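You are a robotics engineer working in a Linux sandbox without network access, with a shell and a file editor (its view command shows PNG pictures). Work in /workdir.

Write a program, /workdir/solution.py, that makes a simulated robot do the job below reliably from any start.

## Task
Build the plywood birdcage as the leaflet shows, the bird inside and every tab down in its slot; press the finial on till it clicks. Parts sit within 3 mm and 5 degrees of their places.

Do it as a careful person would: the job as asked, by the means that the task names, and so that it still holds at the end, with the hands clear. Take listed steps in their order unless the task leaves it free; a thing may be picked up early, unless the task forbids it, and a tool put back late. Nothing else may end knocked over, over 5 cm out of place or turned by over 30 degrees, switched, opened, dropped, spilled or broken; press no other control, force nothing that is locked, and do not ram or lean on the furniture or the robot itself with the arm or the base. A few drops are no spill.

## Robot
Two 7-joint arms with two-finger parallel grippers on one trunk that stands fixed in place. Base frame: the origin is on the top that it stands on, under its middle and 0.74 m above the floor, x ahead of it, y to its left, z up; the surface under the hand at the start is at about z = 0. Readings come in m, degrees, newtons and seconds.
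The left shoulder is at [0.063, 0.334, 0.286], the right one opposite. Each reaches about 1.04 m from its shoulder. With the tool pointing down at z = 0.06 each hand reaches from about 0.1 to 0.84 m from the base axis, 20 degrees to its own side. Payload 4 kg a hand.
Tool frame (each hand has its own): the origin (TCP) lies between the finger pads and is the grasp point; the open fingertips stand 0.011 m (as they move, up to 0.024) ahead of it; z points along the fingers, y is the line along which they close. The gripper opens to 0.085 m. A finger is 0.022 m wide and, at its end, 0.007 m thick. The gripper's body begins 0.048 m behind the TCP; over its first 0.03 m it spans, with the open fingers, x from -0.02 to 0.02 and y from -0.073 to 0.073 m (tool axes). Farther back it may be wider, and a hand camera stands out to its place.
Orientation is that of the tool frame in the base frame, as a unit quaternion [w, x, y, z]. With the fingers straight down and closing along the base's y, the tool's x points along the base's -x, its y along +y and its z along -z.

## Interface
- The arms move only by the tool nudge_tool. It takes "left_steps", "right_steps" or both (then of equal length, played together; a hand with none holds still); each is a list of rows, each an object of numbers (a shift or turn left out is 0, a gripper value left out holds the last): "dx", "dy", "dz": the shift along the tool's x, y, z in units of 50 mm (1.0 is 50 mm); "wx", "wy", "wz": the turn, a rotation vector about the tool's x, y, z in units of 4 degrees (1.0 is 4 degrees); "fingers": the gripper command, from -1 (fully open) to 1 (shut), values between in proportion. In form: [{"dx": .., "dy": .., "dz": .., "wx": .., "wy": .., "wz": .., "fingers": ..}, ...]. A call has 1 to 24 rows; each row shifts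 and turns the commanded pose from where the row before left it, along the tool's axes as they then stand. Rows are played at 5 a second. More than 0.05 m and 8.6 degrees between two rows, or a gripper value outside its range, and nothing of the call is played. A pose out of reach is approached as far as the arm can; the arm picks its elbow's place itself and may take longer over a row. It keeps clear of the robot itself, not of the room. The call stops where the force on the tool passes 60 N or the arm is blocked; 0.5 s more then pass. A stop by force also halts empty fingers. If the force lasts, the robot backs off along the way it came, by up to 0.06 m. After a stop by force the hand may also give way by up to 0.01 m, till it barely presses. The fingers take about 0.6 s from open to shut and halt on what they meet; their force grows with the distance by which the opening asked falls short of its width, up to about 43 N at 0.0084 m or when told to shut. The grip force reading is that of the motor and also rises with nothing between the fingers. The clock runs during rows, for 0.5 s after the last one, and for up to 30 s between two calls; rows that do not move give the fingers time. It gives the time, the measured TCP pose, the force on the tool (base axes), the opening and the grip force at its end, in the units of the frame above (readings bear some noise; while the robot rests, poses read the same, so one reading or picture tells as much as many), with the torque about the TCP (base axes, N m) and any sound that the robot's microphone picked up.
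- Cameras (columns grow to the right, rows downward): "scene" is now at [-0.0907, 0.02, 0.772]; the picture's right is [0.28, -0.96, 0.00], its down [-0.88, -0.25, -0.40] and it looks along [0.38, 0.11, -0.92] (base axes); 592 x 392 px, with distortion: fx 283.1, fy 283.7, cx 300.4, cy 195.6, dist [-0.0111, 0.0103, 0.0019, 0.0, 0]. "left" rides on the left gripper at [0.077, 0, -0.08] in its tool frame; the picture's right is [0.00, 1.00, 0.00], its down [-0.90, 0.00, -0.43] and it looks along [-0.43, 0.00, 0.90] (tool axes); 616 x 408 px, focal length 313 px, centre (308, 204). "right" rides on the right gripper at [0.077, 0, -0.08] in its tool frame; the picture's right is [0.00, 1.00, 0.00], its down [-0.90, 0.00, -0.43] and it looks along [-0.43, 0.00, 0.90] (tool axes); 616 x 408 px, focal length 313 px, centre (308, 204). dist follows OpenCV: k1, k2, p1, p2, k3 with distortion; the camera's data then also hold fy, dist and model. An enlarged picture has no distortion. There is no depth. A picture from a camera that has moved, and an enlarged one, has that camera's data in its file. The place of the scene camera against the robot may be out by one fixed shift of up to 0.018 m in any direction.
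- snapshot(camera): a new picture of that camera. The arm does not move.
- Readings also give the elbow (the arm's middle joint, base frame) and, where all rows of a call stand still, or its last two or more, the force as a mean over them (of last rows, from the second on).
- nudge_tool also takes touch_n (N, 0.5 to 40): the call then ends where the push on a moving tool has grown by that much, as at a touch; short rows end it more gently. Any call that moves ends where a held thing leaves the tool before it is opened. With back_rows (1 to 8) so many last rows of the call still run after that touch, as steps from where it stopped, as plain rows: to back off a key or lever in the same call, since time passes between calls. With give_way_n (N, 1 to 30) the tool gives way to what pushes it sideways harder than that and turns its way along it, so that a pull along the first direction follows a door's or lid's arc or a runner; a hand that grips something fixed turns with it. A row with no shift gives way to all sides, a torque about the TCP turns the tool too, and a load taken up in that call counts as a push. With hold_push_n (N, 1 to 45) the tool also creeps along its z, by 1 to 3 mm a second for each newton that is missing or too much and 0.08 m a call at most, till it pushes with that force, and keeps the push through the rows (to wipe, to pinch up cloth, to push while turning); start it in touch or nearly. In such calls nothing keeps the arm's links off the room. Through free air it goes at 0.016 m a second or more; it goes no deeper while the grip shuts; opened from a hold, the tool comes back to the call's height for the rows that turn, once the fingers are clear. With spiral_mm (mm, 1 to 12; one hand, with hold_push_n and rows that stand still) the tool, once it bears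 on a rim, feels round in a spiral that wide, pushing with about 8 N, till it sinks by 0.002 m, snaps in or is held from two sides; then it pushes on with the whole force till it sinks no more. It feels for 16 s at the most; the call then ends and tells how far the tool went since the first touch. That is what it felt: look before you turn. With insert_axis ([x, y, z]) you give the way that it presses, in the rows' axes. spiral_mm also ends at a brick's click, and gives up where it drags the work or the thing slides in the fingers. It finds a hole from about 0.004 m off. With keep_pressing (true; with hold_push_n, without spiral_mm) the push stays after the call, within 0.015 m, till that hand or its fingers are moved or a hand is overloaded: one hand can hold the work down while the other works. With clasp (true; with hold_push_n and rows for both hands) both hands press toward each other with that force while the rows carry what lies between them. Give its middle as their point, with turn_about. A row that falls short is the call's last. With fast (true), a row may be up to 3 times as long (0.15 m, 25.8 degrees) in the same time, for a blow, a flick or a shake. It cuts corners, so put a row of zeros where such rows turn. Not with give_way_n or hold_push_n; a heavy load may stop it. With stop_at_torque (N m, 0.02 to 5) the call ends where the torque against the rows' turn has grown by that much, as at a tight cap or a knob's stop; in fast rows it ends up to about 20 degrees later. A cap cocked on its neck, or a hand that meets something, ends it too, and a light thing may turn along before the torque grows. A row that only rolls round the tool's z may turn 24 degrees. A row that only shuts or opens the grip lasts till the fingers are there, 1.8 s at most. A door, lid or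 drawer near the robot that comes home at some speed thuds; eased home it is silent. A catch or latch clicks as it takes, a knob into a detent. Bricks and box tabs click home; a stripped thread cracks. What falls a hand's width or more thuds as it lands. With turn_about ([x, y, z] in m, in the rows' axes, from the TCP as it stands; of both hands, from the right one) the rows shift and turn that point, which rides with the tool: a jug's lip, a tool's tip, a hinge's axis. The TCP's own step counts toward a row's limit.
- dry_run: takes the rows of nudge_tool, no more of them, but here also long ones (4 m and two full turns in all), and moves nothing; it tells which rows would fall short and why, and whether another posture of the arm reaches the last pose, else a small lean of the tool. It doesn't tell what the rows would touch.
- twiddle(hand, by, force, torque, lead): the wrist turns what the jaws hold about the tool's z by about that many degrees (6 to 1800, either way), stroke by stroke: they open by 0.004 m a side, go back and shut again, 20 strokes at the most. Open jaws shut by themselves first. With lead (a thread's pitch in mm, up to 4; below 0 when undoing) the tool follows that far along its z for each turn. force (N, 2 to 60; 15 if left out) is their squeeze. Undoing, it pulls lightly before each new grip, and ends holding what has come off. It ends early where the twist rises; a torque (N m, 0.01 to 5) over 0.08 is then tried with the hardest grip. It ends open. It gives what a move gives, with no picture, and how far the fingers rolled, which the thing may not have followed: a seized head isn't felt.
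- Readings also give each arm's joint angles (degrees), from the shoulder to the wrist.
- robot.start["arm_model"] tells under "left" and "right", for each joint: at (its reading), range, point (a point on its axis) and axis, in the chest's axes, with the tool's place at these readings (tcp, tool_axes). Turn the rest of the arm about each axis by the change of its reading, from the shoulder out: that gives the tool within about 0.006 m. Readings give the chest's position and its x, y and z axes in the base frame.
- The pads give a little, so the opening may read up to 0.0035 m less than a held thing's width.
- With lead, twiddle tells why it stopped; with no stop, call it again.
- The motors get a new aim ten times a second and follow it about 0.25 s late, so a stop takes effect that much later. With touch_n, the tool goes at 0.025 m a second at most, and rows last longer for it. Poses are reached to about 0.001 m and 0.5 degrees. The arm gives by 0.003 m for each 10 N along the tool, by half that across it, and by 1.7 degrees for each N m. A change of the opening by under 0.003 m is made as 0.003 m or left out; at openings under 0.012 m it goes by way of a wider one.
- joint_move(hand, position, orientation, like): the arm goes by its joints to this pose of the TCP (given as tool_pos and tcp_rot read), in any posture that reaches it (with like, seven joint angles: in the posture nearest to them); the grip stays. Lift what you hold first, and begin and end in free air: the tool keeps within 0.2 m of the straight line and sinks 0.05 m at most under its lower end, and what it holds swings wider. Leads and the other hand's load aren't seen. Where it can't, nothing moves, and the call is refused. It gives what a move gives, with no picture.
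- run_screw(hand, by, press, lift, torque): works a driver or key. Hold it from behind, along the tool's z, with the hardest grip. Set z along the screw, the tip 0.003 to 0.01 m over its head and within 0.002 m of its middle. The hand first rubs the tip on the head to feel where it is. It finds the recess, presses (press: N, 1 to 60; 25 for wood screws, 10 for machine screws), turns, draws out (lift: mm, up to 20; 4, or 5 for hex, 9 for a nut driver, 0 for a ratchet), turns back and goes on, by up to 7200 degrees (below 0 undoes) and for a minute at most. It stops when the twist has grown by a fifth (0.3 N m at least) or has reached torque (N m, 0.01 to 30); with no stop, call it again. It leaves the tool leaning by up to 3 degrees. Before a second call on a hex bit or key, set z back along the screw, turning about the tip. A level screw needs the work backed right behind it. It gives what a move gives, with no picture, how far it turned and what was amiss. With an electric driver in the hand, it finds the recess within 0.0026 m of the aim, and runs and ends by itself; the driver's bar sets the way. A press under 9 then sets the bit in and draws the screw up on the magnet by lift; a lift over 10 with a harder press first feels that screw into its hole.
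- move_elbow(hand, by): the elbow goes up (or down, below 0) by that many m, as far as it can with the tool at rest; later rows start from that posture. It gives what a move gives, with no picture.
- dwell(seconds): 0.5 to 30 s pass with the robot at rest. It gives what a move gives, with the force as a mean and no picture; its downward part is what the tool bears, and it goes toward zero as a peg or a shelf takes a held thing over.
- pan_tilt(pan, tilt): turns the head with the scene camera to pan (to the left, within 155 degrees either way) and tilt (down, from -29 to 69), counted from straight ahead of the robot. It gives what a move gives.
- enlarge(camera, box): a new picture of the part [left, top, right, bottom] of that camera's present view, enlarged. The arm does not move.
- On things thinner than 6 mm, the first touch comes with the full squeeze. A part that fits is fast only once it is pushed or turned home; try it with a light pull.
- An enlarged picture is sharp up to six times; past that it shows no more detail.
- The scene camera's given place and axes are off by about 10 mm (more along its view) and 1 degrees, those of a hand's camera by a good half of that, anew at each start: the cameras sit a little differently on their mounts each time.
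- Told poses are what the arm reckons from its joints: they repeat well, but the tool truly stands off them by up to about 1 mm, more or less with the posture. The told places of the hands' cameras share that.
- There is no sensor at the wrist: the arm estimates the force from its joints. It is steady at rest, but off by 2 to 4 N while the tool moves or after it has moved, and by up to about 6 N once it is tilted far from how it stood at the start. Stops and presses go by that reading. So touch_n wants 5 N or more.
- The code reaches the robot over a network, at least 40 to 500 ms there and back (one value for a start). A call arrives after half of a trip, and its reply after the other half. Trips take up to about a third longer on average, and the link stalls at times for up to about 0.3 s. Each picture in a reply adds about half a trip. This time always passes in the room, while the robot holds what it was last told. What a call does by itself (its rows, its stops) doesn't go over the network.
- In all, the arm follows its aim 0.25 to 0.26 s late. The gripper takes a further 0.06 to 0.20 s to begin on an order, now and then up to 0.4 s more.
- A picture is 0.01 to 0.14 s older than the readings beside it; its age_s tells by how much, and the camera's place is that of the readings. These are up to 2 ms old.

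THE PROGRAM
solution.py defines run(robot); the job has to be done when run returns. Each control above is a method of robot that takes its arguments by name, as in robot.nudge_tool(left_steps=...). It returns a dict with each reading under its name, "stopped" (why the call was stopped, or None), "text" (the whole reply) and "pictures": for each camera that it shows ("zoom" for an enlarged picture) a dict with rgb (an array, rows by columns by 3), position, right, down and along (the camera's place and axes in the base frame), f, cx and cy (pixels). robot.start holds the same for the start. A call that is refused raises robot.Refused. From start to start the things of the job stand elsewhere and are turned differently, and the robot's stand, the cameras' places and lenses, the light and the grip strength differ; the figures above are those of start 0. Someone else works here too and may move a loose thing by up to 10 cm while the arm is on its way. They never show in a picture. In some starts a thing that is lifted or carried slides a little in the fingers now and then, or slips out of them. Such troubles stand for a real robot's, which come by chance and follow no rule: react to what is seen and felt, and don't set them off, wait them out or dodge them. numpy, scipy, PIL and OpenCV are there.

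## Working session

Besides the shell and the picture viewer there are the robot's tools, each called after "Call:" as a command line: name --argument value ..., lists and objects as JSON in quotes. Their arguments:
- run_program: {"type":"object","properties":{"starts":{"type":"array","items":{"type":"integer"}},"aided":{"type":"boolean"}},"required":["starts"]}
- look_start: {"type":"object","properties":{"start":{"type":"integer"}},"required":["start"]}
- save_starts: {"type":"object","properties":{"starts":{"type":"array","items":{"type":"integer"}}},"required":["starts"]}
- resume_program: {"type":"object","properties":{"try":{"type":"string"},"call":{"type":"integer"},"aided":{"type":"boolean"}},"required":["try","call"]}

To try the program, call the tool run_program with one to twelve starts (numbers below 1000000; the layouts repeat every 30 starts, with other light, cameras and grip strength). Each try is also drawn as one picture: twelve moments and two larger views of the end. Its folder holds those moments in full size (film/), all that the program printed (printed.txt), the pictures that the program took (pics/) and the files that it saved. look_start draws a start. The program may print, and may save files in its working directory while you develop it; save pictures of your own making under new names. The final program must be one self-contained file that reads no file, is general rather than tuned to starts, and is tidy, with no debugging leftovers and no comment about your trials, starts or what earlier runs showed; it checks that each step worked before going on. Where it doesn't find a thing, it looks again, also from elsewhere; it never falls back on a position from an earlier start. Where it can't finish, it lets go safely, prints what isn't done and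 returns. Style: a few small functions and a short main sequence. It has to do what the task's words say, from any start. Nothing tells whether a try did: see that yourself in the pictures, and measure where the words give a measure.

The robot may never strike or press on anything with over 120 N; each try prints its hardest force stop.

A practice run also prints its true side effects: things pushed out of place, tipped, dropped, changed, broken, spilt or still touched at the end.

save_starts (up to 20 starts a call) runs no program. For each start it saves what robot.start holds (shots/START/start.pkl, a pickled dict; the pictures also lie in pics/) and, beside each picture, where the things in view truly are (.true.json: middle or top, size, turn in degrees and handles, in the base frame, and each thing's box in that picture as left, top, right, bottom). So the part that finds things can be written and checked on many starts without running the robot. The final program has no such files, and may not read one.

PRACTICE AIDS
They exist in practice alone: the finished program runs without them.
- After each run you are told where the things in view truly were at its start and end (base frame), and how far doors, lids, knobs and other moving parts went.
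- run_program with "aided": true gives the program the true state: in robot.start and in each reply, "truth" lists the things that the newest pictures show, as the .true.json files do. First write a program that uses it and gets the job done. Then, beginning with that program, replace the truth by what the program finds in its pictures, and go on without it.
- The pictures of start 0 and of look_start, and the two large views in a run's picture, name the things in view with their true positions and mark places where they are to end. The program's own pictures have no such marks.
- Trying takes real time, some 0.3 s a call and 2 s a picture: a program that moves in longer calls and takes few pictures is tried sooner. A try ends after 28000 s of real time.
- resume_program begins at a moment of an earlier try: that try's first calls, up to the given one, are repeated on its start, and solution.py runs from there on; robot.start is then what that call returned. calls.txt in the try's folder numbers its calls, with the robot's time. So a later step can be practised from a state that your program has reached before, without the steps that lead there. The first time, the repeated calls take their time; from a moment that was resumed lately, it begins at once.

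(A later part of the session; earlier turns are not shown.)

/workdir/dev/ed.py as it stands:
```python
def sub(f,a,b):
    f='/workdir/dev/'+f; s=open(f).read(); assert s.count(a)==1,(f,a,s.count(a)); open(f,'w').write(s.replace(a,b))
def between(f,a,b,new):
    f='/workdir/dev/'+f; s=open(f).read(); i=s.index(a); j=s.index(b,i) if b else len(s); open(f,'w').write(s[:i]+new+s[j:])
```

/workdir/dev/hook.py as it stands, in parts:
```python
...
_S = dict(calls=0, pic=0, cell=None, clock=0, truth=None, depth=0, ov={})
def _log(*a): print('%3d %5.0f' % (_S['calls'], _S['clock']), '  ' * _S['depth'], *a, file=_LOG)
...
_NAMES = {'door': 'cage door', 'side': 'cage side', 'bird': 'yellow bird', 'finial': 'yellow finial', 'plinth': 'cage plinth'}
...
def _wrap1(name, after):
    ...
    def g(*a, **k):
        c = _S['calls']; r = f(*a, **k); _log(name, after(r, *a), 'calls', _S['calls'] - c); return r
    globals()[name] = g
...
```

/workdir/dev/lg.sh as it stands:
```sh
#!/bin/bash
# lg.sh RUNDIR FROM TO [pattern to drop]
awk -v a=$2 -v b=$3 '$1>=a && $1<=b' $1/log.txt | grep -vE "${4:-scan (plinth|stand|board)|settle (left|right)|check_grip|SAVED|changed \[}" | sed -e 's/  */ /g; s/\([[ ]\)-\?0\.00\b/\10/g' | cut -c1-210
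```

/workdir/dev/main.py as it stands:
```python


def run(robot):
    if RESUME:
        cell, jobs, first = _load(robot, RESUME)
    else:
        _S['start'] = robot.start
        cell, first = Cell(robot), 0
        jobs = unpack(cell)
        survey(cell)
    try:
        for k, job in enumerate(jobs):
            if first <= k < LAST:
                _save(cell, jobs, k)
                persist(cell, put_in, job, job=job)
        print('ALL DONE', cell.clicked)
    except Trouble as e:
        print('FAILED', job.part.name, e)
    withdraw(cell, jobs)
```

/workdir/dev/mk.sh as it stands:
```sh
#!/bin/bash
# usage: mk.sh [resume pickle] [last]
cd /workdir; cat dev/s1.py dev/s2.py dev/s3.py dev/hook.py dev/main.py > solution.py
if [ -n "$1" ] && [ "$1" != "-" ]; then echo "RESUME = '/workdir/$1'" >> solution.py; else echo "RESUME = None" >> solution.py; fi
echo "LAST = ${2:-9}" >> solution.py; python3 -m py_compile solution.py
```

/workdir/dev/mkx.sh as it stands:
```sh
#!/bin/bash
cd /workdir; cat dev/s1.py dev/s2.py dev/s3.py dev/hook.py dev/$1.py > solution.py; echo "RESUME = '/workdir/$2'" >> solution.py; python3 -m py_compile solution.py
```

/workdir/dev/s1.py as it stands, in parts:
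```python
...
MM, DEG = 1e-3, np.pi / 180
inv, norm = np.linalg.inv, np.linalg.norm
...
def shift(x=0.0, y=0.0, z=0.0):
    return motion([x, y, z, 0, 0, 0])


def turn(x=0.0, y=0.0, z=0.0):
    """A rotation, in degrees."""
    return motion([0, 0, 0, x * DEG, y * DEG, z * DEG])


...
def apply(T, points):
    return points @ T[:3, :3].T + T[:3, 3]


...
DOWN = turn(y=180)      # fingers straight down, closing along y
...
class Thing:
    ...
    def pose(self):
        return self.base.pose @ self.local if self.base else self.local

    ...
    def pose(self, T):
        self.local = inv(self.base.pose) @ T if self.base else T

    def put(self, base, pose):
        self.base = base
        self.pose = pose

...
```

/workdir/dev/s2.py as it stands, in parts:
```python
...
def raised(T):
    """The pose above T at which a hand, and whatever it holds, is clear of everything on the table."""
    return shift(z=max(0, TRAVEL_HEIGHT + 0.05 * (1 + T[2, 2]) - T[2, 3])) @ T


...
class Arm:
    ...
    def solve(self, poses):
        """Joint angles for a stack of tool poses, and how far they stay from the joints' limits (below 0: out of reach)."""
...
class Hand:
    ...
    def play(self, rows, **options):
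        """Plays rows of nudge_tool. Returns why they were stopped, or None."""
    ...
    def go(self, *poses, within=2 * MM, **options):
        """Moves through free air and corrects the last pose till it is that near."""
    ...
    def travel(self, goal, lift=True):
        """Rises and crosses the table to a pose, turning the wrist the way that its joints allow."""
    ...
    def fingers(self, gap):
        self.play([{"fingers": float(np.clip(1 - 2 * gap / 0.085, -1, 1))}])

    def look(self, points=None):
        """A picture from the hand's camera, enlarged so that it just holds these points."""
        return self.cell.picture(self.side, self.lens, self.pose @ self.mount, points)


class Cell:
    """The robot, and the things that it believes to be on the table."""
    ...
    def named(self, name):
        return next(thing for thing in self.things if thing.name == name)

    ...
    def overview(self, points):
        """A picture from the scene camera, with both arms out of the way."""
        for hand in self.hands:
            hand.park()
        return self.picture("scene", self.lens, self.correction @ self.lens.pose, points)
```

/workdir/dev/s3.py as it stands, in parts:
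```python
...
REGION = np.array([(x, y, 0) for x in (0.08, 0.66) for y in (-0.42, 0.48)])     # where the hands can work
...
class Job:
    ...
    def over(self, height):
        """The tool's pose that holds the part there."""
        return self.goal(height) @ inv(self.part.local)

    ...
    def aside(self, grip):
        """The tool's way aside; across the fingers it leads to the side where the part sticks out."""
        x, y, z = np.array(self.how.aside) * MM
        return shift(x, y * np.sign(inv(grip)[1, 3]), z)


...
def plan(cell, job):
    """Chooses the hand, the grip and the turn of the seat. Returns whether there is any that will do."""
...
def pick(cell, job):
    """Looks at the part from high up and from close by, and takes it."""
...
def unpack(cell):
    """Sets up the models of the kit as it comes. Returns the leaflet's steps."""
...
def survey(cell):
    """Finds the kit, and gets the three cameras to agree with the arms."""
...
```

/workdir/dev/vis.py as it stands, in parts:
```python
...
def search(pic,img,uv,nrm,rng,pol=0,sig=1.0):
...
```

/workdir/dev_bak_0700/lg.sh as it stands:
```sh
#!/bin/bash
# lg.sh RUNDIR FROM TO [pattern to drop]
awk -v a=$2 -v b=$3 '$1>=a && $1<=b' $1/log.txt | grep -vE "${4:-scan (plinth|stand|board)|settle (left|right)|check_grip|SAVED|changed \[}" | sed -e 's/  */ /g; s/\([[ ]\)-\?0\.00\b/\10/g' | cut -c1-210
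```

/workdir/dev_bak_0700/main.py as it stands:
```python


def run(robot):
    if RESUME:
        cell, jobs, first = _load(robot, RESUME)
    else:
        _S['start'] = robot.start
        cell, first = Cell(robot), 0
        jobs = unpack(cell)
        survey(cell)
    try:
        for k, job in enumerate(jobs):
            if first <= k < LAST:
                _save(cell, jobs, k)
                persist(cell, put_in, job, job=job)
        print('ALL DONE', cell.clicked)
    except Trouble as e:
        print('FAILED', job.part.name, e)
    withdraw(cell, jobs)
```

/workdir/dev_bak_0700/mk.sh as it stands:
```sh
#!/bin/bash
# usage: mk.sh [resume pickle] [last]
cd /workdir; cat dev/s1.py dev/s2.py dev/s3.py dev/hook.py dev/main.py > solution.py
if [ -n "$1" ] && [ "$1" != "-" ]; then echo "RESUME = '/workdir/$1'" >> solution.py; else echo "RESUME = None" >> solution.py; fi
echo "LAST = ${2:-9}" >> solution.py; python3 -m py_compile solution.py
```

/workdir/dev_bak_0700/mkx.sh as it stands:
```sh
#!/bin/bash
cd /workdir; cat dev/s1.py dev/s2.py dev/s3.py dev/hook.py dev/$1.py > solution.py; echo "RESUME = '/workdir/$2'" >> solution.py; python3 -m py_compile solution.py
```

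```bash
cd /workdir && python3 - <<'E'
exec(open('/workdir/dev/ed.py').read())
sub('hook.py',"_log(name, after(r, *a), 'calls', _S['calls'] - c); return r","_log(name, after(r, *a), k or '', 'calls', _S['calls'] - c); return r")
E
cat dev/s1.py dev/s2.py dev/s3.py > /tmp/all.py; python3 -m pyflakes /tmp/all.py 2>&1 | head; python3 -c "import pylint" 2>&1 | tail -1
(python3 dev/t5.py 0 15 > /tmp/t5a.txt 2>&1 & python3 dev/t5.py 15 30 > /tmp/t5b.txt 2>&1; wait); cat /tmp/t5a.txt /tmp/t5b.txt
```

```text
python3.13: No module named pyflakes
ModuleNotFoundError: No module named 'pylint'
0 r0(1.0,1.0) r3(1.0,1.0) r6(1.0,1.0) r8(0.9,1.0) l2(0.9,1.0) l1(1.0,1.0) l0(1.0,1.0) l0(1.0,1.0) +++rrrrrlrrr 24 18.6
1 l0(1.0,1.0) r2(1.0,1.0) r2(1.0,1.0) r2(1.0,1.0) l0(1.0,1.0) l0(1.0,1.0) r0(0.9,1.0) r0(1.0,1.0) rrrrrllllllr 22 17.7
2 r0(1.0,1.0) r2(1.0,1.0) r2(1.0,1.0) r6(1.0,1.0) l0(1.0,1.0) l0(0.9,0.8) l0(1.0,1.0) l0(1.0,1.0) rrrrrrrrrrrr 24 18.7
3 l1(1.0,1.0) r9(0.6,1.0) r0(1.0,1.0) r0(1.0,1.0) r0(1.0,1.0) l1(1.0,1.0) l1(1.0,1.0) l0(0.9,1.0) ++lllllllrl+ 22 19.4
4 r0(1.0,1.0) r0(0.9,1.0) l2(1.0,1.0) l0(1.0,1.0) l0(1.0,1.0) l0(1.0,1.0) l0(1.0,1.0) r0(1.0,1.0) rrrr+++lrrrr 24 24.0
5 l1(1.0,1.0) r1(1.0,1.0) r0(1.0,1.0) r2(1.0,1.0) r6(1.0,1.0) l1(1.0,1.0) l1(1.0,1.0) l1(1.0,1.0) +++rr+++lllr 24 19.3
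6 r0(1.0,1.0) r9(0.0,0.8) r2(1.0,1.0) r2(1.0,1.0) r2(1.0,1.0) r0(0.9,1.0) r0(1.0,1.0) r0(1.0,1.0) rrrr++++++rr 24 22.1
7 r0(1.0,1.0) r2(1.0,1.0) r2(1.0,1.0) r6(1.0,1.0) l0(1.0,1.0) l0(1.0,1.0) l0(1.0,1.0) r0(1.0,1.0) ++rrrrrrlrrr 24 18.7
8 l1(1.0,1.0) l21(0.6,1.0) r0(1.0,1.0) r0(1.0,1.0) r2(1.0,1.0) l1(1.0,1.0) l1(1.0,1.0) l1(1.0,1.0) rrrrrrrrrrrr 24 18.8
9 l1(1.0,1.0) r2(0.9,1.0) r0(0.9,1.0) r0(0.9,1.0) l0(1.0,1.0) l1(1.0,1.0) l1(1.0,1.0) l0(1.0,1.0) rrrrrlrrrrrr 23 16.6
10 l1(1.0,1.0) r0(1.0,1.0) r0(1.0,1.0) r2(1.0,1.0) l0(1.0,1.0) l1(1.0,1.0) l1(1.0,1.0) r0(1.0,1.0) rrrrrrrrrrrr 23 21.6
11 l0(1.0,1.0) r0(1.0,1.0) r0(1.0,1.0) r0(1.0,1.0) l0(1.0,1.0) l0(1.0,1.0) l0(1.0,1.0) r0(1.0,1.0) rrr++rllrrrr 24 20.8
12 r0(1.0,1.0) r2(1.0,1.0) r2(1.0,1.0) r2(1.0,1.0) l0(1.0,1.0) l0(1.0,1.0) r0(1.0,1.0) r0(1.0,1.0) rrrrrrlrrrrr 22 18.2
13 r0(1.0,1.0) l28(0.1,1.0) r6(1.0,1.0) r8(1.0,1.0) l0(1.0,0.9) r0(1.0,1.0) r0(1.0,1.0) r0(1.0,1.0) rrrrrrrlrrrr 24 20.2
14 r0(1.0,1.0) r0(1.0,1.0) r0(1.0,1.0) r0(1.0,1.0) l0(1.0,1.0) l1(1.0,1.0) l0(1.0,1.0) r0(1.0,1.0) rrrrrllrrrrr 24 18.5
15 r0(1.0,1.0) r0(1.0,1.0) r2(1.0,1.0) r2(1.0,1.0) l0(1.0,1.0) l0(1.0,1.0) l0(1.0,1.0) r0(1.0,1.0) ++rrrrrrlr++ 24 22.5
16 r0(1.0,1.0) r0(1.0,1.0) l0(1.0,1.0) l0(1.0,1.0) l0(1.0,1.0) l1(1.0,1.0) l1(1.0,1.0) r0(1.0,1.0) rrrr++++rrrr 24 23.2
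17 r0(1.0,1.0) r0(1.0,1.0) r0(1.0,1.0) r0(1.0,1.0) l0(1.0,1.0) l1(1.0,1.0) r0(1.0,1.0) r0(1.0,1.0) rrrrrr+rrrrr 24 21.5
18 r0(0.9,1.0) r0(1.0,1.0) r0(1.0,1.0) r2(1.0,1.0) l0(1.0,1.0) l0(1.0,1.0) l0(1.0,1.0) r0(1.0,1.0) rrrlrllllrrr 24 21.0
19 r0(1.0,1.0) r0(1.0,1.0) r2(1.0,1.0) r6(1.0,1.0) l0(1.0,1.0) l0(1.0,1.0) l0(1.0,1.0) l0(1.0,1.0) rrrrrllllrrr 24 18.7
20 l1(1.0,1.0) r2(1.0,1.0) r2(1.0,1.0) r2(1.0,1.0) r0(0.9,1.0) l0(1.0,1.0) l0(0.9,1.0) r0(1.0,1.0) rrrrrrrrrrrr 24 16.8
21 r0(1.0,1.0) r9(0.6,1.0) r0(1.0,1.0) r0(1.0,1.0) r0(1.0,1.0) l1(1.0,1.0) l0(1.0,1.0) r0(1.0,1.0) rrrlrll+rrrr 24 18.6
22 r0(1.0,1.0) r0(1.0,1.0) r2(1.0,1.0) r6(1.0,1.0) l0(1.0,1.0) l1(1.0,1.0) l1(1.0,1.0) r0(1.0,1.0) ++rlrrrlrrr+ 24 23.6
23 r0(1.0,1.0) r2(1.0,1.0) r2(1.0,1.0) r6(1.0,1.0) r6(1.0,1.0) r0(0.3,1.0) r0(1.0,1.0) r0(1.0,1.0) rrrrrrrrrrrr 22 22.3
24 r0(1.0,1.0) r0(1.0,1.0) r0(1.0,1.0) r0(1.0,1.0) r0(0.9,1.0) l1(1.0,1.0) r0(1.0,1.0) r0(1.0,1.0) XXX+XXXXX++X 24 39.2
25 l0(1.0,1.0) r0(1.0,1.0) r0(1.0,1.0) r0(1.0,1.0) r0(1.0,1.0) l0(1.0,1.0) l0(1.0,1.0) l0(0.9,1.0) ++rllrllllr+ 24 23.6
26 r0(0.8,1.0) r0(1.0,1.0) r0(1.0,1.0) r2(1.0,1.0) l0(1.0,1.0) l3(1.0,1.0) l0(1.0,1.0) l0(1.0,1.0) rrrrrrrrrrrr 23 20.7
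27 r0(1.0,1.0) r0(1.0,1.0) r0(1.0,1.0) r0(0.9,1.0) r2(1.0,1.0) l0(1.0,1.0) l0(1.0,1.0) r0(1.0,1.0) lllrllllllll 24 20.2
28 r0(1.0,1.0) r0(1.0,1.0) r2(1.0,1.0) r6(1.0,1.0) l0(1.0,0.9) l0(1.0,1.0) l0(1.0,1.0) r0(1.0,1.0) rrrrrrrlrrrr 24 17.6
29 l0(1.0,1.0) r0(1.0,1.0) r0(1.0,1.0) r0(1.0,1.0) l0(1.0,1.0) l1(1.0,1.0) r0(1.0,1.0) r0(1.0,1.0) rrrrrlllllll 24 15.7
```

```bash
cd /workdir && dev/mk.sh - 9
```

```text
(no output)
```

Call:
run_program --starts '[6,8,16,24,10,22]' --aided true

```text
start 6: the program ran to its end; ended at 849 s after 504 calls; force stops 0; side effects: none; picture: runs/033_start6/film.png
truly, at the start (base frame, m): cage plinth middle [0.32, 0.083, 0.009], turned -18.0 degrees; cage door middle [0.164, 0.282, 0.06], turned -95.0 degrees; cage side middle [0.224, 0.277, 0.06], turned -95.0 degrees; cage side middle [0.283, 0.272, 0.06], turned -95.0 degrees; cage side middle [0.343, 0.267, 0.06], turned -95.0 degrees; yellow bird middle [0.391, -0.135, 0.04], turned -94.0 degrees; roof frame middle [0.299, -0.155, 0.025], turned -94.0 degrees; slotted arch middle [0.444, -0.165, 0.035], turned -94.0 degrees; spiked arch middle [0.504, -0.169, 0.04], turned -94.0 degrees; yellow finial middle [0.435, 0.122, 0.008], turned 76.0 degrees; birdcage leaflet middle [0.619, 0.168, 0.133], turned -97.0 degrees; slotted stand middle [0.254, 0.275, 0.009], turned -95.0 degrees; parts board middle [0.381, -0.161, 0.011], turned -94.0 degrees; dark arm middle [0.388, -0.318, 0.008], turned 0.0 degrees; pale arm middle [0.388, -0.383, 0.008], turned 0.0 degrees; tape dispenser middle [0.678, 0.58, 0.036], turned -76.0 degrees
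truly, at the end (base frame, m): cage plinth middle [0.32, 0.083, 0.009], turned -18.0 degrees; cage door middle [0.28, 0.096, 0.06], turned -108.0 degrees; cage side middle [0.306, 0.043, 0.06], turned -18.0 degrees; cage side middle [0.332, 0.123, 0.06], turned 162.0 degrees; cage side middle [0.36, 0.07, 0.06], turned -108.0 degrees; yellow bird middle [0.32, 0.084, 0.044], turned -108.0 degrees; roof frame middle [0.32, 0.083, 0.111], turned -108.0 degrees; slotted arch middle [0.32, 0.083, 0.135], turned -108.0 degrees; spiked arch middle [0.32, 0.083, 0.14], turned -18.0 degrees; yellow finial middle [0.316, -0.145, 0.022], turned 154.0 degrees; ribbon reel middle [0.268, 0.65, 0.008], turned -75.0 degrees; winder foot middle [0.368, -0.623, 0.01], turned -90.0 degrees; button tin middle [0.383, 0.65, 0.008], turned -110.0 degrees; cross foot middle [0.368, -0.448, 0.01], turned 0.0 degrees; pale arm middle [0.388, -0.383, 0.008], turned 0.0 degrees; dark arm middle [0.388, -0.318, 0.008], turned 0.0 degrees
truly, parts that move: pink mailer right inner wall turns from 90 (shut) to 0 (open) degrees: 0 at the start, 0 to 0 on the way, 0 at the end; pink mailer right wall top turns from 90 (shut) to 0 (open) degrees: -0 at the start, -0 to -0 on the way, -0 at the end; pink mailer right outer wall turns from 90 (shut) to 0 (open) degrees: -0 at the start, -0 to -0 on the way, -0 at the end
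Setback: joint_move was refused (it found no way there; nothing moved).
Setback: joint_move was refused (it found no way there; nothing moved).
Setback: joint_move was refused (it found no way there; nothing moved).
Setback: joint_move was refused (it found no way there; nothing moved).
Setback: joint_move was refused (it found no way there; nothing moved).
Setback: a part slipped out of the right hand.
Setback: the fingers did not get down to the finial.
Setback: the fingers did not get down to the finial.
Setback: the fingers did not get down to the finial.
Setback: the fingers did not get down to the finial.
Setback: the fingers did not get down to the finial.
Setback: the fingers did not get down to the finial.
FAILED finial too many setbacks

start 8: the program ran to its end; ended at 761 s after 396 calls; force stops 0; side effects: none; picture: runs/033_start8/film.png
truly, at the start (base frame, m): cage plinth middle [0.308, 0.079, 0.009], turned 82.0 degrees; cage door middle [0.147, 0.239, 0.06], turned -93.0 degrees; cage side middle [0.207, 0.236, 0.06], turned -93.0 degrees; cage side middle [0.267, 0.233, 0.06], turned -93.0 degrees; cage side middle [0.327, 0.23, 0.06], turned -93.0 degrees; yellow bird middle [0.239, -0.107, 0.04], turned -66.0 degrees; roof frame middle [0.167, -0.167, 0.025], turned -66.0 degrees; slotted arch middle [0.3, -0.109, 0.035], turned -66.0 degrees; spiked arch middle [0.355, -0.085, 0.04], turned -66.0 degrees; yellow finial middle [0.527, -0.227, 0.008], turned 61.0 degrees; birdcage leaflet middle [0.521, 0.022, 0.133], turned -89.0 degrees; slotted stand middle [0.237, 0.235, 0.009], turned -93.0 degrees; parts board middle [0.243, -0.134, 0.011], turned -66.0 degrees
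truly, at the end (base frame, m): cage plinth middle [0.308, 0.079, 0.009], turned 82.0 degrees; cage door middle [0.266, 0.086, 0.06], turned -98.0 degrees; cage side middle [0.302, 0.038, 0.06], turned -8.0 degrees; cage side middle [0.314, 0.121, 0.06], turned 172.0 degrees; cage side middle [0.349, 0.073, 0.06], turned -98.0 degrees; yellow bird middle [0.308, 0.081, 0.044], turned -98.0 degrees; roof frame middle [0.308, 0.079, 0.111], turned 82.0 degrees; slotted arch middle [0.308, 0.079, 0.135], turned 82.0 degrees; spiked arch middle [0.4, -0.104, 0.009], turned -67.0 degrees; yellow finial middle [0.527, -0.227, 0.008], turned 61.0 degrees; ribbon reel middle [0.218, 0.6, 0.008], turned -75.0 degrees; cross foot middle [0.318, -0.498, 0.01], turned 0.0 degrees; button tin middle [0.333, 0.6, 0.008], turned -110.0 degrees; winder foot middle [0.318, -0.673, 0.01], turned -90.0 degrees; pale arm middle [0.338, -0.433, 0.008], turned 0.0 degrees; pink mailer right inner wall middle [0.244, 0.726, 0.002], turned to 0.0 degrees (shut 90.0, open 0.0)
truly, parts that move: pink mailer right inner wall turns from 90 (shut) to 0 (open) degrees: 0 at the start, 0 to 0 on the way, 0 at the end; pink mailer right wall top turns from 90 (shut) to 0 (open) degrees: -0 at the start, -0 to -0 on the way, -0 at the end; pink mailer right outer wall turns from 90 (shut) to 0 (open) degrees: -0 at the start, -0 to -0 on the way, -0 at the end
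Setback: a part slipped out of the left hand.
Setback: a part slipped out of the left hand.
Setback: the spiked arch is not in its place.
Setback: the board is not where it was.
Setback: the board is not where it was.
Setback: the board is not where it was.
Setback: the spiked arch is not in its place.
Setback: the board is not where it was.
Setback: the spiked arch is not in its place.
Setback: the spiked arch is not in its place.
Setback: the spiked arch is not in its place.
Setback: the board is not where it was.
Setback: the board is not where it was.
FAILED spiked arch too many setbacks

start 16: the program ran to its end; ended at 1035 s after 480 calls; force stops 0; side effects: none; picture: runs/033_start16/film.png
truly, at the start (base frame, m): cage plinth middle [0.351, 0.02, 0.009], turned 79.0 degrees; cage door middle [0.321, 0.204, 0.06], turned -68.0 degrees; cage side middle [0.376, 0.227, 0.06], turned -68.0 degrees; cage side middle [0.432, 0.25, 0.06], turned -68.0 degrees; cage side middle [0.487, 0.273, 0.06], turned -68.0 degrees; yellow bird middle [0.331, -0.147, 0.04], turned -76.0 degrees; roof frame middle [0.25, -0.194, 0.025], turned -76.0 degrees; slotted arch middle [0.391, -0.158, 0.035], turned -76.0 degrees; spiked arch middle [0.449, -0.143, 0.04], turned -76.0 degrees; yellow finial middle [0.462, -0.012, 0.008], turned 96.0 degrees; dark arm middle [0.388, -0.318, 0.008], turned 0.0 degrees; masking tape middle [0.673, -0.278, 0.013], turned -90.0 degrees; parts board middle [0.33, -0.174, 0.011], turned -76.0 degrees; pale arm middle [0.388, -0.383, 0.008], turned 0.0 degrees; slotted stand middle [0.404, 0.239, 0.009], turned -68.0 degrees; birdcage leaflet middle [0.644, 0.11, 0.133], turned -90.0 degrees
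truly, at the end (base frame, m): cage plinth middle [0.353, 0.021, 0.009], turned 80.0 degrees; cage door middle [0.311, 0.027, 0.06], turned -100.0 degrees; cage side middle [0.346, -0.021, 0.06], turned -10.0 degrees; cage side middle [0.36, 0.062, 0.06], turned 170.0 degrees; cage side middle [0.394, 0.014, 0.06], turned 80.0 degrees; yellow bird middle [0.353, 0.022, 0.044], turned -100.0 degrees; roof frame middle [0.353, 0.021, 0.111], turned -100.0 degrees; slotted arch middle [0.353, 0.02, 0.135], turned -100.0 degrees; spiked arch middle [0.353, 0.021, 0.14], turned -10.0 degrees; yellow finial middle [0.361, -0.743, 0.014], turned 150.0 degrees; ribbon reel middle [0.268, 0.65, 0.008], turned -75.0 degrees; winder foot middle [0.368, -0.623, 0.01], turned -90.0 degrees; button tin middle [0.383, 0.65, 0.008], turned -110.0 degrees; cross foot middle [0.368, -0.448, 0.01], turned 0.0 degrees; pale arm middle [0.388, -0.383, 0.008], turned 0.0 degrees; pink mailer right inner wall middle [0.294, 0.776, 0.002], turned to 0.0 degrees (shut 90.0, open 0.0)
truly, parts that move: pink mailer right inner wall turns from 90 (shut) to 0 (open) degrees: 0 at the start, 0 to 0 on the way, 0 at the end
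Setback: the finial has been moved.
Setback: joint_move was refused (it found no way there; nothing moved).
Setback: joint_move was refused (it found no way there; nothing moved).
Setback: joint_move was refused (it found no way there; nothing moved).
Setback: joint_move was refused (it found no way there; nothing moved).
Setback: joint_move was refused (it found no way there; nothing moved).
Setback: joint_move was refused (it found no way there; nothing moved).
Setback: a part slipped out of the right hand.
Setback: the finial was not found.
Setback: the finial was not found.
Setback: the finial was not found.
Setback: the finial was not found.
FAILED finial too many setbacks

start 24: the program ran to its end; ended at 551 s after 273 calls; force stops 0; side effects: none; picture: runs/033_start24/film.png
truly, at the start (base frame, m): cage plinth middle [0.356, 0.004, 0.009], turned 22.0 degrees; cage door middle [0.228, 0.182, 0.06], turned -94.0 degrees; cage side middle [0.288, 0.178, 0.06], turned -94.0 degrees; cage side middle [0.348, 0.174, 0.06], turned -94.0 degrees; cage side middle [0.408, 0.17, 0.06], turned -94.0 degrees; yellow bird middle [0.348, -0.163, 0.04], turned -84.0 degrees; roof frame middle [0.262, -0.199, 0.025], turned -84.0 degrees; slotted arch middle [0.406, -0.183, 0.035], turned -84.0 degrees; spiked arch middle [0.465, -0.176, 0.04], turned -84.0 degrees; yellow finial middle [0.357, -0.109, 0.008], turned -117.0 degrees; birdcage leaflet middle [0.596, 0.143, 0.133], turned -91.0 degrees; parts board middle [0.344, -0.19, 0.011], turned -84.0 degrees; slotted stand middle [0.318, 0.176, 0.009], turned -94.0 degrees; dark arm middle [0.388, -0.368, 0.008], turned 0.0 degrees; pale arm middle [0.388, -0.433, 0.008], turned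 0.0 degrees; masking tape middle [0.673, -0.328, 0.013], turned -90.0 degrees
truly, at the end (base frame, m): cage plinth middle [0.355, 0.005, 0.009], turned 22.0 degrees; cage door middle [0.316, -0.011, 0.06], turned -68.0 degrees; cage side middle [0.37, -0.034, 0.06], turned -158.0 degrees; cage side middle [0.349, 0.152, 0.02], turned -93.0 degrees; cage side middle [0.408, 0.17, 0.06], turned -94.0 degrees; yellow bird middle [0.354, 0.006, 0.044], turned -68.0 degrees; roof frame middle [0.262, -0.199, 0.025], turned -84.0 degrees; slotted arch middle [0.406, -0.183, 0.035], turned -84.0 degrees; spiked arch middle [0.465, -0.176, 0.04], turned -84.0 degrees; yellow finial middle [0.357, -0.109, 0.008], turned -117.0 degrees; ribbon reel middle [0.268, 0.6, 0.008], turned -75.0 degrees; cross foot middle [0.368, -0.498, 0.01], turned 0.0 degrees; button tin middle [0.383, 0.6, 0.008], turned -110.0 degrees; winder foot middle [0.368, -0.673, 0.01], turned -90.0 degrees; pink mailer right inner wall middle [0.294, 0.726, 0.002], turned to 0.0 degrees (shut 90.0, open 0.0); pale arm middle [0.388, -0.433, 0.008], turned 0.0 degrees
truly, parts that move: pink mailer right outer wall turns from 90 (shut) to 0 (open) degrees: -0 at the start, -0 to -0 on the way, -0 at the end; pink mailer right back ear turns from 90 (shut) to 0 (open) degrees: 0 at the start, 0 to 0 on the way, 0 at the end; pink mailer right inner wall turns from 90 (shut) to 0 (open) degrees: 0 at the start, 0 to 0 on the way, 0 at the end
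Setback: a part slipped out of the right hand.
Setback: the side is not in its place.
Setback: the side is not in its place.
Setback: the side is not in its place.
Setback: the side is not in its place.
Setback: the side is not in its place.
Setback: the side is not in its place.
Setback: the side is not in its place.
Setback: the side is not in its place.
Setback: the side is not in its place.
Setback: the side is not in its place.
Setback: the side is not in its place.
FAILED side too many setbacks

start 10: the program ran to its end; ended at 821 s after 412 calls; force stops 0; side effects: none; picture: runs/033_start10/film.png
truly, at the start (base frame, m): cage plinth middle [0.213, 0.035, 0.009], turned 90.0 degrees; cage door middle [0.258, 0.238, 0.06], turned -109.0 degrees; cage side middle [0.315, 0.219, 0.06], turned -109.0 degrees; cage side middle [0.371, 0.2, 0.06], turned -109.0 degrees; cage side middle [0.428, 0.18, 0.06], turned -109.0 degrees; yellow bird middle [0.253, -0.17, 0.04], turned -80.0 degrees; roof frame middle [0.169, -0.211, 0.025], turned -80.0 degrees; slotted arch middle [0.311, -0.186, 0.035], turned -80.0 degrees; spiked arch middle [0.37, -0.175, 0.04], turned -80.0 degrees; yellow finial middle [0.424, 0.027, 0.008], turned 25.0 degrees; birdcage leaflet middle [0.591, 0.042, 0.133], turned -89.0 degrees; slotted stand middle [0.343, 0.209, 0.009], turned -109.0 degrees; parts board middle [0.25, -0.196, 0.011], turned -80.0 degrees; dark arm middle [0.338, -0.368, 0.008], turned 0.0 degrees; masking tape middle [0.623, -0.328, 0.013], turned -90.0 degrees; pale arm middle [0.338, -0.433, 0.008], turned 0.0 degrees
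truly, at the end (base frame, m): cage plinth middle [0.213, 0.033, 0.009], turned 90.0 degrees; cage door middle [0.171, 0.033, 0.06], turned -90.0 degrees; cage side middle [0.213, -0.009, 0.06], turned 0.0 degrees; cage side middle [0.214, 0.075, 0.06], turned 180.0 degrees; cage side middle [0.255, 0.032, 0.06], turned 90.0 degrees; yellow bird middle [0.213, 0.034, 0.044], turned -90.0 degrees; roof frame middle [0.213, 0.032, 0.111], turned -90.0 degrees; slotted arch middle [0.213, 0.033, 0.135], turned -90.0 degrees; spiked arch middle [0.213, 0.032, 0.14], turned -1.0 degrees; yellow finial middle [0.424, 0.028, 0.008], turned 25.0 degrees; ribbon reel middle [0.218, 0.6, 0.008], turned -75.0 degrees; button tin middle [0.333, 0.6, 0.008], turned -110.0 degrees; cross foot middle [0.318, -0.498, 0.01], turned 0.0 degrees; winder foot middle [0.318, -0.673, 0.01], turned -90.0 degrees; pale arm middle [0.338, -0.433, 0.008], turned 0.0 degrees; pink mailer right inner wall middle [0.244, 0.726, 0.002], turned to 0.0 degrees (shut 90.0, open 0.0)
truly, parts that move: pink mailer right inner wall turns from 90 (shut) to 0 (open) degrees: 0 at the start, 0 to 0 on the way, 0 at the end; pink mailer right outer wall turns from 90 (shut) to 0 (open) degrees: -0 at the start, -0 to -0 on the way, -0 at the end
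Setback: joint_move was refused (it found no way there; nothing moved).
Setback: joint_move was refused (it found no way there; nothing moved).
Setback: joint_move was refused (it found no way there; nothing moved).
Setback: joint_move was refused (it found no way there; nothing moved).
Setback: joint_move was refused (it found no way there; nothing moved).
Setback: joint_move was refused (it found no way there; nothing moved).
Setback: joint_move was refused (it found no way there; nothing moved).
Setback: joint_move was refused (it found no way there; nothing moved).
Setback: joint_move was refused (it found no way there; nothing moved).
Setback: joint_move was refused (it found no way there; nothing moved).
Setback: joint_move was refused (it found no way there; nothing moved).
Setback: joint_move was refused (it found no way there; nothing moved).
FAILED finial too many setbacks

start 22: the program ran to its end; ended at 847 s after 421 calls; force stops 0; side effects: none; picture: runs/033_start22/film.png
truly, at the start (base frame, m): cage plinth middle [0.218, 0.045, 0.009], turned 108.0 degrees; cage door middle [0.275, 0.212, 0.06], turned -76.0 degrees; cage side middle [0.333, 0.227, 0.06], turned -76.0 degrees; cage side middle [0.391, 0.242, 0.06], turned -76.0 degrees; cage side middle [0.449, 0.257, 0.06], turned -76.0 degrees; yellow bird middle [0.329, -0.147, 0.04], turned -76.0 degrees; roof frame middle [0.248, -0.194, 0.025], turned -76.0 degrees; slotted arch middle [0.389, -0.159, 0.035], turned -76.0 degrees; spiked arch middle [0.447, -0.145, 0.04], turned -76.0 degrees; yellow finial middle [0.502, 0.043, 0.008], turned 59.0 degrees; birdcage leaflet middle [0.63, 0.005, 0.133], turned -90.0 degrees; slotted stand middle [0.362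, 0.235, 0.009], turned -76.0 degrees; parts board middle [0.328, -0.174, 0.011], turned -76.0 degrees; dark arm middle [0.388, -0.318, 0.008], turned 0.0 degrees; masking tape middle [0.673, -0.278, 0.013], turned -90.0 degrees; pale arm middle [0.388, -0.383, 0.008], turned 0.0 degrees
truly, at the end (base frame, m): cage plinth middle [0.218, 0.045, 0.009], turned 108.0 degrees; cage door middle [0.178, 0.033, 0.06], turned -72.0 degrees; cage side middle [0.23, 0.005, 0.06], turned 18.0 degrees; cage side middle [0.205, 0.085, 0.06], turned 18.0 degrees; cage side middle [0.258, 0.058, 0.06], turned 108.0 degrees; yellow bird middle [0.217, 0.046, 0.044], turned -72.0 degrees; roof frame middle [0.218, 0.045, 0.111], turned -72.0 degrees; slotted arch middle [0.218, 0.045, 0.135], turned -72.0 degrees; spiked arch middle [0.218, 0.046, 0.14], turned 18.0 degrees; yellow finial middle [0.416, -0.154, 0.022], turned -25.0 degrees; ribbon reel middle [0.268, 0.65, 0.008], turned -75.0 degrees; winder foot middle [0.368, -0.623, 0.01], turned -90.0 degrees; button tin middle [0.383, 0.65, 0.008], turned -110.0 degrees; cross foot middle [0.368, -0.448, 0.01], turned 0.0 degrees; pink mailer right inner wall middle [0.294, 0.776, 0.002], turned to 0.0 degrees (shut 90.0, open 0.0); pale arm middle [0.388, -0.383, 0.008], turned 0.0 degrees
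truly, parts that move: pink mailer right inner wall turns from 90 (shut) to 0 (open) degrees: 0 at the start, 0 to 0 on the way, 0 at the end
Setback: joint_move was refused (it found no way there; nothing moved).
Setback: joint_move was refused (it found no way there; nothing moved).
Setback: joint_move was refused (it found no way there; nothing moved).
Setback: joint_move was refused (it found no way there; nothing moved).
Setback: joint_move was refused (it found no way there; nothing moved).
Setback: joint_move was refused (it found no way there; nothing moved).
Setback: joint_move was refused (it found no way there; nothing moved).
Setback: joint_move was refused (it found no way there; nothing moved).
Setback: joint_move was refused (it found no way there; nothing moved).
Setback: joint_move was refused (it found no way there; nothing moved).
Setback: joint_move was refused (it found no way there; nothing moved).
Setback: joint_move was refused (it found no way there; nothing moved).
FAILED finial too many setbacks
```

```bash
cd /workdir && for s in 6 8 16 24; do echo == $s; grep -nE "TROUBLE|left the tool|heard|^ *[0-9]+ +[0-9]+ +(plan|pick|grasp|insert)" runs/033_start$s/log.txt | grep -B3 -A1 "left the tool" | cut -c1-260; done; diff <(sed -n '/def travel/,/def fingers/p' dev_bak_0700/s2.py) <(sed -n '/def travel/,/def fingers/p' dev/s2.py); grep -n PARKED dev_bak_0700/s2.py
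```

```text
== 6
294:319   562    TROUBLE joint_move was refused (it found no way there; nothing moved)
302:325   572  insert finial
303:328   582    TROUBLE joint_move was refused (it found no way there; nothing moved)
305:332   587    ! nudge_tool heard: thud | stopped in row 8 (right hand): the held thing left the tool; the commanded pose is now the measured one [[-0.2, 0.5, -3.9]] []
306:332   587    TROUBLE a part slipped out of the right hand
== 8
183:188   343  plan roof frame left 1 seat [0.00 0.00 108.00 0.00 0.00 180.00]  calls 0
184:188   343  pick roof frame
190:196   363    grasp roof frame
191:199   368      ! nudge_tool stopped in row 6 (left hand): the held thing left the tool; the commanded pose is now the measured one [[-0.7, -0.6, -1.4]] []
192:199   368      TROUBLE a part slipped out of the left hand
--
257:267   490  pick spiked arch
263:275   503    grasp spiked arch
265:278   508  insert spiked arch
266:280   511    ! nudge_tool stopped in row 5 (left hand): the held thing left the tool; the commanded pose is now the measured one [[1.6, 0.7, 0.7]] []
267:280   511    TROUBLE a part slipped out of the left hand
== 16
347:361   736  insert finial
348:364   748    TROUBLE joint_move was refused (it found no way there; nothing moved)
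356:369   758  insert finial
357:371   765    ! nudge_tool heard: thud | stopped in row 4 (right hand): the held thing left the tool; the commanded pose is now the measured one [[-1.0, -2.5, 1.0]] []
358:371   765    TROUBLE a part slipped out of the right hand
== 24
133:125   232  pick side
139:131   241    grasp side
141:134   246  insert side
142:135   248    ! nudge_tool heard: thud | stopped in row 7 (right hand): the held thing left the tool; the commanded pose is now the measured one [[0.9, 1.4, 2.8]] []
143:135   248    TROUBLE a part slipped out of the right hand
5,7c5,10
<         if is_level(self.pose) != is_level(goal):
<             self.park()
<             self.swing(PARKED_LEVEL if is_level(goal) else PARKED)
---
>         if is_level(goal) and not is_level(self.pose):
>             self.travel(goal @ turn(y=-90))
>             return self.swing(self.arm.solve([goal])[0][0])
>         if is_level(self.pose) and not is_level(goal):
>             self.go(raised(self.pose))
>             self.swing(self.arm.solve([self.pose @ turn(y=-90)])[0][0])
25c28
<         goal = self.arm.forward(np.array([PARKED_LEVEL if is_level(self.pose) else PARKED]))[0][0]
---
>         goal = self.arm.forward(PARKED[None])[0][0]
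5:PARKED = np.array([-50, 0, 0, 100, 0, 80, 0]) * DEG     # joint angles: elbow up, hand out to the side
6:PARKED_LEVEL = np.array([-50, 0, 0, 135, 0, -45, 0]) * DEG
114:            self.swing(PARKED_LEVEL if is_level(goal) else PARKED)
132:        goal = self.arm.forward(np.array([PARKED_LEVEL if is_level(self.pose) else PARKED]))[0][0]
135:        if np.abs(self.angles - PARKED).max() > 15 * DEG:
136:            self.swing(PARKED)
```

View /workdir/runs/033_start24/film.png

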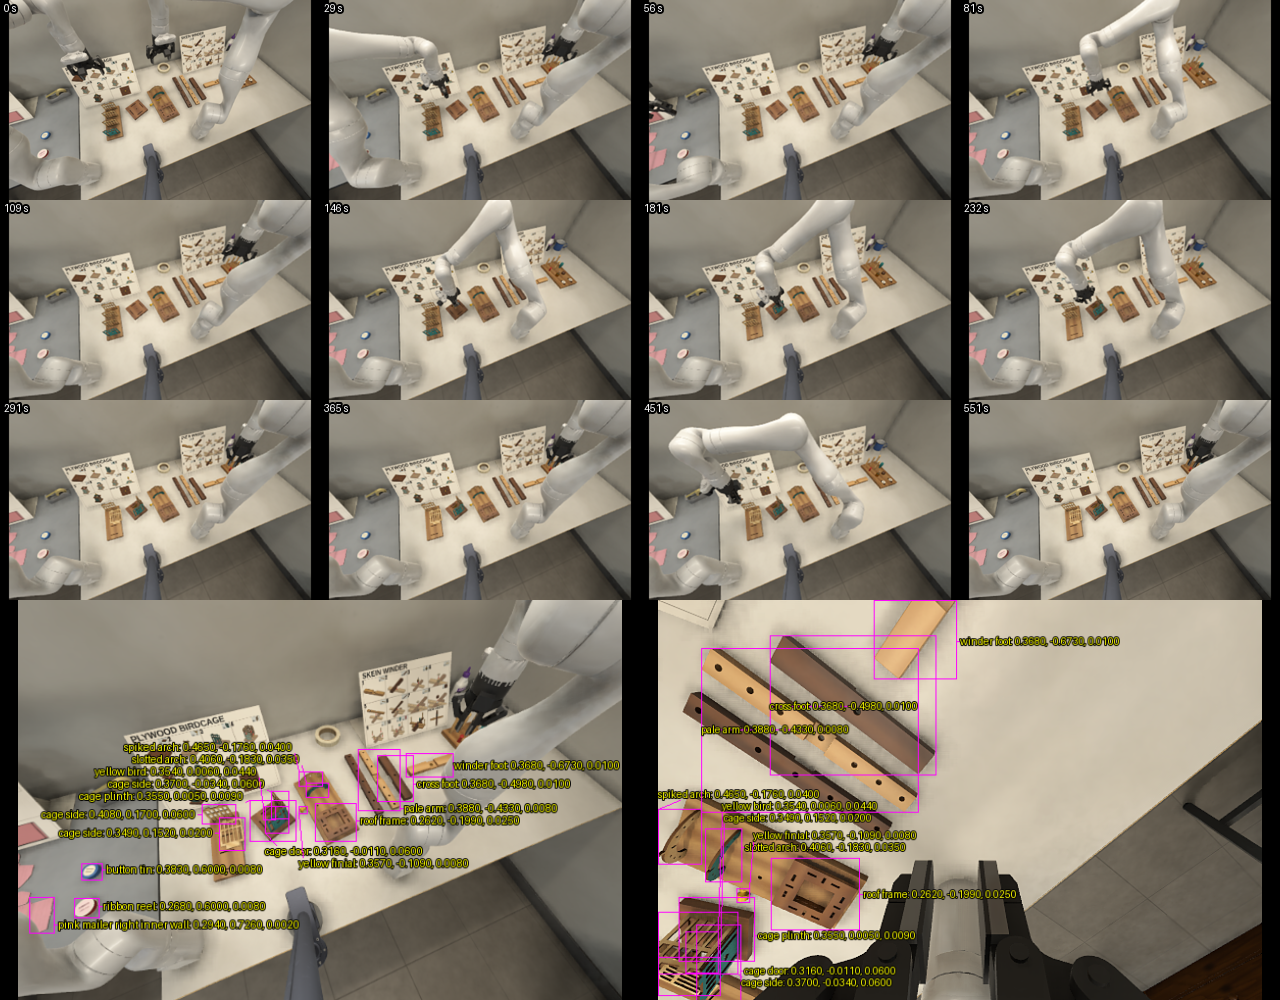

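```bash
cd /workdir && python3 - <<'E'
import glob,re
seen=set()
for d in sorted(glob.glob('runs/0*_start*')):
    try: L=open(d+'/log.txt').read().split('\n')
    except: continue
    g=None; n=0; out=[]
    for l in L:
        m=re.match(r'\s*(\d+)\s+(\d+)\s+(.*)',l)
        if not m: continue
        c,t,r=int(m[1]),int(m[2]),m[3]
        if r.startswith('grasp'): g=(c,t,r[6:]); n+=1
        if 'left the tool' in r and 'nudge' in r or 'left the tool' in r and 'joint' in r:
            out.append('%s +%dcalls +%ds %s %s'%(g[2] if g else '?',c-g[0] if g else 0,t-g[1] if g else 0,re.search(r'row \d+',r)[0] if 'row' in r else '', 'thud' if 'thud' in r else ''))
    if n>2: print(d[5:],n,out)
E
```

```text
029_start11 9 []
029_start3 9 []
029_start4 10 []
029_start9 10 ['side +3calls +6s row 5 ']
031_start3 3 []
032_start16 11 ['roof frame +3calls +6s row 6 ', 'finial +6calls +18s row 7 thud']
032_start24 11 ['side +4calls +5s row 1 ', 'spiked arch +113calls +175s row 21 thud']
032_start6 9 ['finial +9calls +28s row 6 thud']
032_start8 10 []
032_start9 16 ['slotted arch +4calls +8s row 4 ']
033_start10 10 []
033_start16 10 ['finial +59calls +148s row 4 thud']
033_start22 10 []
033_start24 4 ['side +4calls +7s row 7 thud']
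033_start6 15 ['finial +50calls +96s row 8 thud']
033_start8 10 ['roof frame +3calls +5s row 6 ', 'spiked arch +5calls +8s row 5 ']
```

```bash
cd /workdir && grep -n "finial" runs/033_start16/log.txt | sed -n 1,22p | cut -c1-220; echo; dev/lg.sh runs/033_start6 333 372 | head -50
```

```text
257:264   520  spot_finial finial
258:268   532  spot_finial finial
259:270   532    best finial [1.00 0.82 0.60 0.49] moved 22.7 [474.56 -19.78 11.09 180.00 78.00 -31.11]
260:270   532    best finial [0.76 0.73] moved 0.2 [474.34 -19.65 11.08 180.00 77.96 -32.49]
261:270   532  lay_elsewhere finial
262:270   532    plan finial left 0 seat [-10.76 92.00 25.09 180.00 78.00 180.00]  calls 0
263:270   532    pick finial
264:273   538      best finial [0.93 0.91 0.73 0.70] moved 13.3 [468.44 -15.19 0.00 0.00 0.00 147.51]
265:273   538      best finial [0.86] moved 1.1 [468.97 -16.18 0.00 0.00 0.01 149.78]
266:273   538      TROUBLE the finial has been moved
267:273   538    TROUBLE the finial has been moved
268:273   538  regroup finial
275:277   545  spot_finial finial
276:279   551  spot_finial finial
277:281   551    best finial [1.00 0.83 0.59 0.47] moved 22.2 [473.13 -19.36 11.09 180.00 78.00 -33.89]
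278:281   551    best finial [0.78 0.65] moved 0.4 [473.06 -18.98 11.09 180.00 77.95 -32.78]
279:281   551  lay_elsewhere finial
280:281   551    plan finial left 0 seat [-10.76 92.00 25.09 180.00 78.00 180.00]  calls 0
281:281   551    pick finial
282:284   556      best finial [0.92 0.90 0.81 0.68] moved 1.7 [474.73 -19.18 11.09 180.00 78.00 -32.78]
283:284   556      best finial [0.95 0.70] moved 0.4 [474.88 -19.50 11.09 -180.00 77.98 -34.83]
284:286   559      best finial [0.98 0.56] moved 0.5 [474.82 -20.00 11.12 179.99 77.91 -32.44]

338 596 best board [1.00 1.00] moved 0.2 [382.36 -158.47 0.17 0 -0.01 -93.85]
338 596 best stand [0.99 0.99] moved 0.2 [252.13 271.31 -0.21 0 0 -94.01]
338 596 best plinth [0.72 0.72] moved 0.2 [316.58 82.25 -0.23 0.02 -0.01 -107.47]
338 596 spot_finial finial
342 603 best finial [] moved 0.0 [287.71 -383.91 11.09 180.00 78.00 180.00]
344 605 best finial [] moved 0.0 [329.20 -383.31 11.09 180.00 78.00 180.00]
346 607 best finial [] moved 0.0 [439.02 -383.69 11.09 180.00 78.00 180.00]
348 609 best finial [] moved 0.0 [480.21 -384.32 11.09 180.00 78.00 180.00]
350 611 best finial [1.00 0.57 0.51 0.50] moved 12.5 [308.24 -155.44 25.27 -180.00 78.00 -128.75]
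350 611 best finial [0.84 0.55] moved 0.4 [308.56 -155.12 25.28 180.00 77.95 -128.12]
350 611 plan finial right 1 seat [0 0 48.00 0 0 120.00] calls 0
350 611 pick finial
354 619 best finial [0.99 0.85 0.73 0.67] moved 1.7 [306.98 -155.75 25.27 180.00 78.00 -130.62]
354 619 best finial [0.93 0.84] moved 0.7 [307.52 -156.19 25.27 180.00 78.00 -127.32]
356 621 best finial [0.94 0.51] moved 0.6 [307.76 -155.68 25.21 179.99 78.11 -128.61]
357 622 grasp finial
358 624 TROUBLE the fingers did not get down to the finial
358 624 TROUBLE the fingers did not get down to the finial
358 624 regroup finial
363 633 best board [1.00 1.00] moved 0.2 [382.39 -158.45 0.18 0 -0.01 -93.84]
363 633 best stand [0.99 0.99] moved 0.2 [252.13 271.32 -0.21 0 0 -94.01]
363 633 best plinth [0.74 0.74] moved 0.2 [316.55 82.24 -0.21 0.02 -0.02 -107.40]
363 633 spot_finial finial
367 640 best finial [] moved 0.0 [329.20 -383.31 11.09 180.00 78.00 180.00]
369 642 best finial [] moved 0.0 [439.02 -383.69 11.09 180.00 78.00 180.00]
371 644 best finial [] moved 0.0 [480.21 -384.32 11.09 180.00 78.00 180.00]
```

```bash
cd /workdir && cat > dev/x20.py <<'E'


def run(robot):
    _S['start'] = robot.start
    cell = Cell(robot); jobs = unpack(cell); survey(cell)
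    rng = np.random.default_rng(int(abs(cell.named('plinth').pose[0, 3]) * 1e6))
    T = cell.things
    for k, job in enumerate(jobs[:8]):
        try:
            before = cell.overview(REGION)
            if not plan(cell, job): continue
            pick(cell, job); hand = job.hand
            rows = []
            hand.play = lambda r, **o: rows.extend(r) or 'x'
            try: hand.travel(raised(job.over(0) @ job.aside(job.grip)))
            except Trouble: pass
            del hand.play
            i = int(rng.integers(0, len(rows))) if rng.random() < .6 else int(rng.integers(0, 4))
            rows[i]['fingers'] = 0.65
            hand.play(rows[:i + 3]); at = hand.pose
            robot.dwell(seconds=1); _S['calls'] += 1
            job.part.put(None, shift(x=-1))
            after = cell.overview(REGION)
            name = _NAMES.get(job.part.name, job.part.name)
            L = [t for t in _S['truth'] if t['name'] == name]
            known = [apply(t.pose, (t.shape.low + t.shape.high) / 2) for t in T if t.name == job.part.name] + _S.setdefault('old', [])
            L = [t for t in L if min(norm(t['centre'] - c) for c in known) > 0.008] or L
            print(k, name, 'row', i, 'of', len(rows), 'at', at[:3, 3].round(3), [{a: t.get(a) for a in ('centre', 'yaw', 'tilt')} for t in L])
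            pics = []
            if L:
                c = np.array(L[0]['centre']); _S['old'].append(c)
                hand = cell.hands[int(c[1] < 0.03)]
                poses = [shift(*c[:2], 0.22) @ turn(z=yaw) @ DOWN @ shift(-0.015) for yaw in range(0, 360, 10)]
                angles, margin = hand.arm.solve(poses)
                for wrist in (-60, 60):
                    hand.travel(poses[(np.abs(angles[:, 6] - wrist * DEG) + 10 * (margin < 3 * DEG)).argmin()], lift=wrist < 0)
                    pics.append(hand.look(c + np.array(list(product((-.085, .085), (-.085, .085), (0,))))))
            _pickle.dump(dict(before=before.__dict__, after=after.__dict__, pics=[p.__dict__ for p in pics], truth=L, at=at, thing=T.index(job.part), gaps=[h.gap for h in cell.hands],
                              home=job.home.pose, clutter=cell.clutter, things=[(t.name, T.index(t.base) if t.base else None, t.local) for t in T]), open('fall%d.pkl' % k, 'wb'))
        except Trouble as e:
            print(k, 'trouble', e)
            job.hand.fingers(job.opening); job.hand.go(raised(job.hand.pose)); job.part.put(None, shift(x=-1))
E
dev/mkx.sh x20 none
```

```text
(no output)
```

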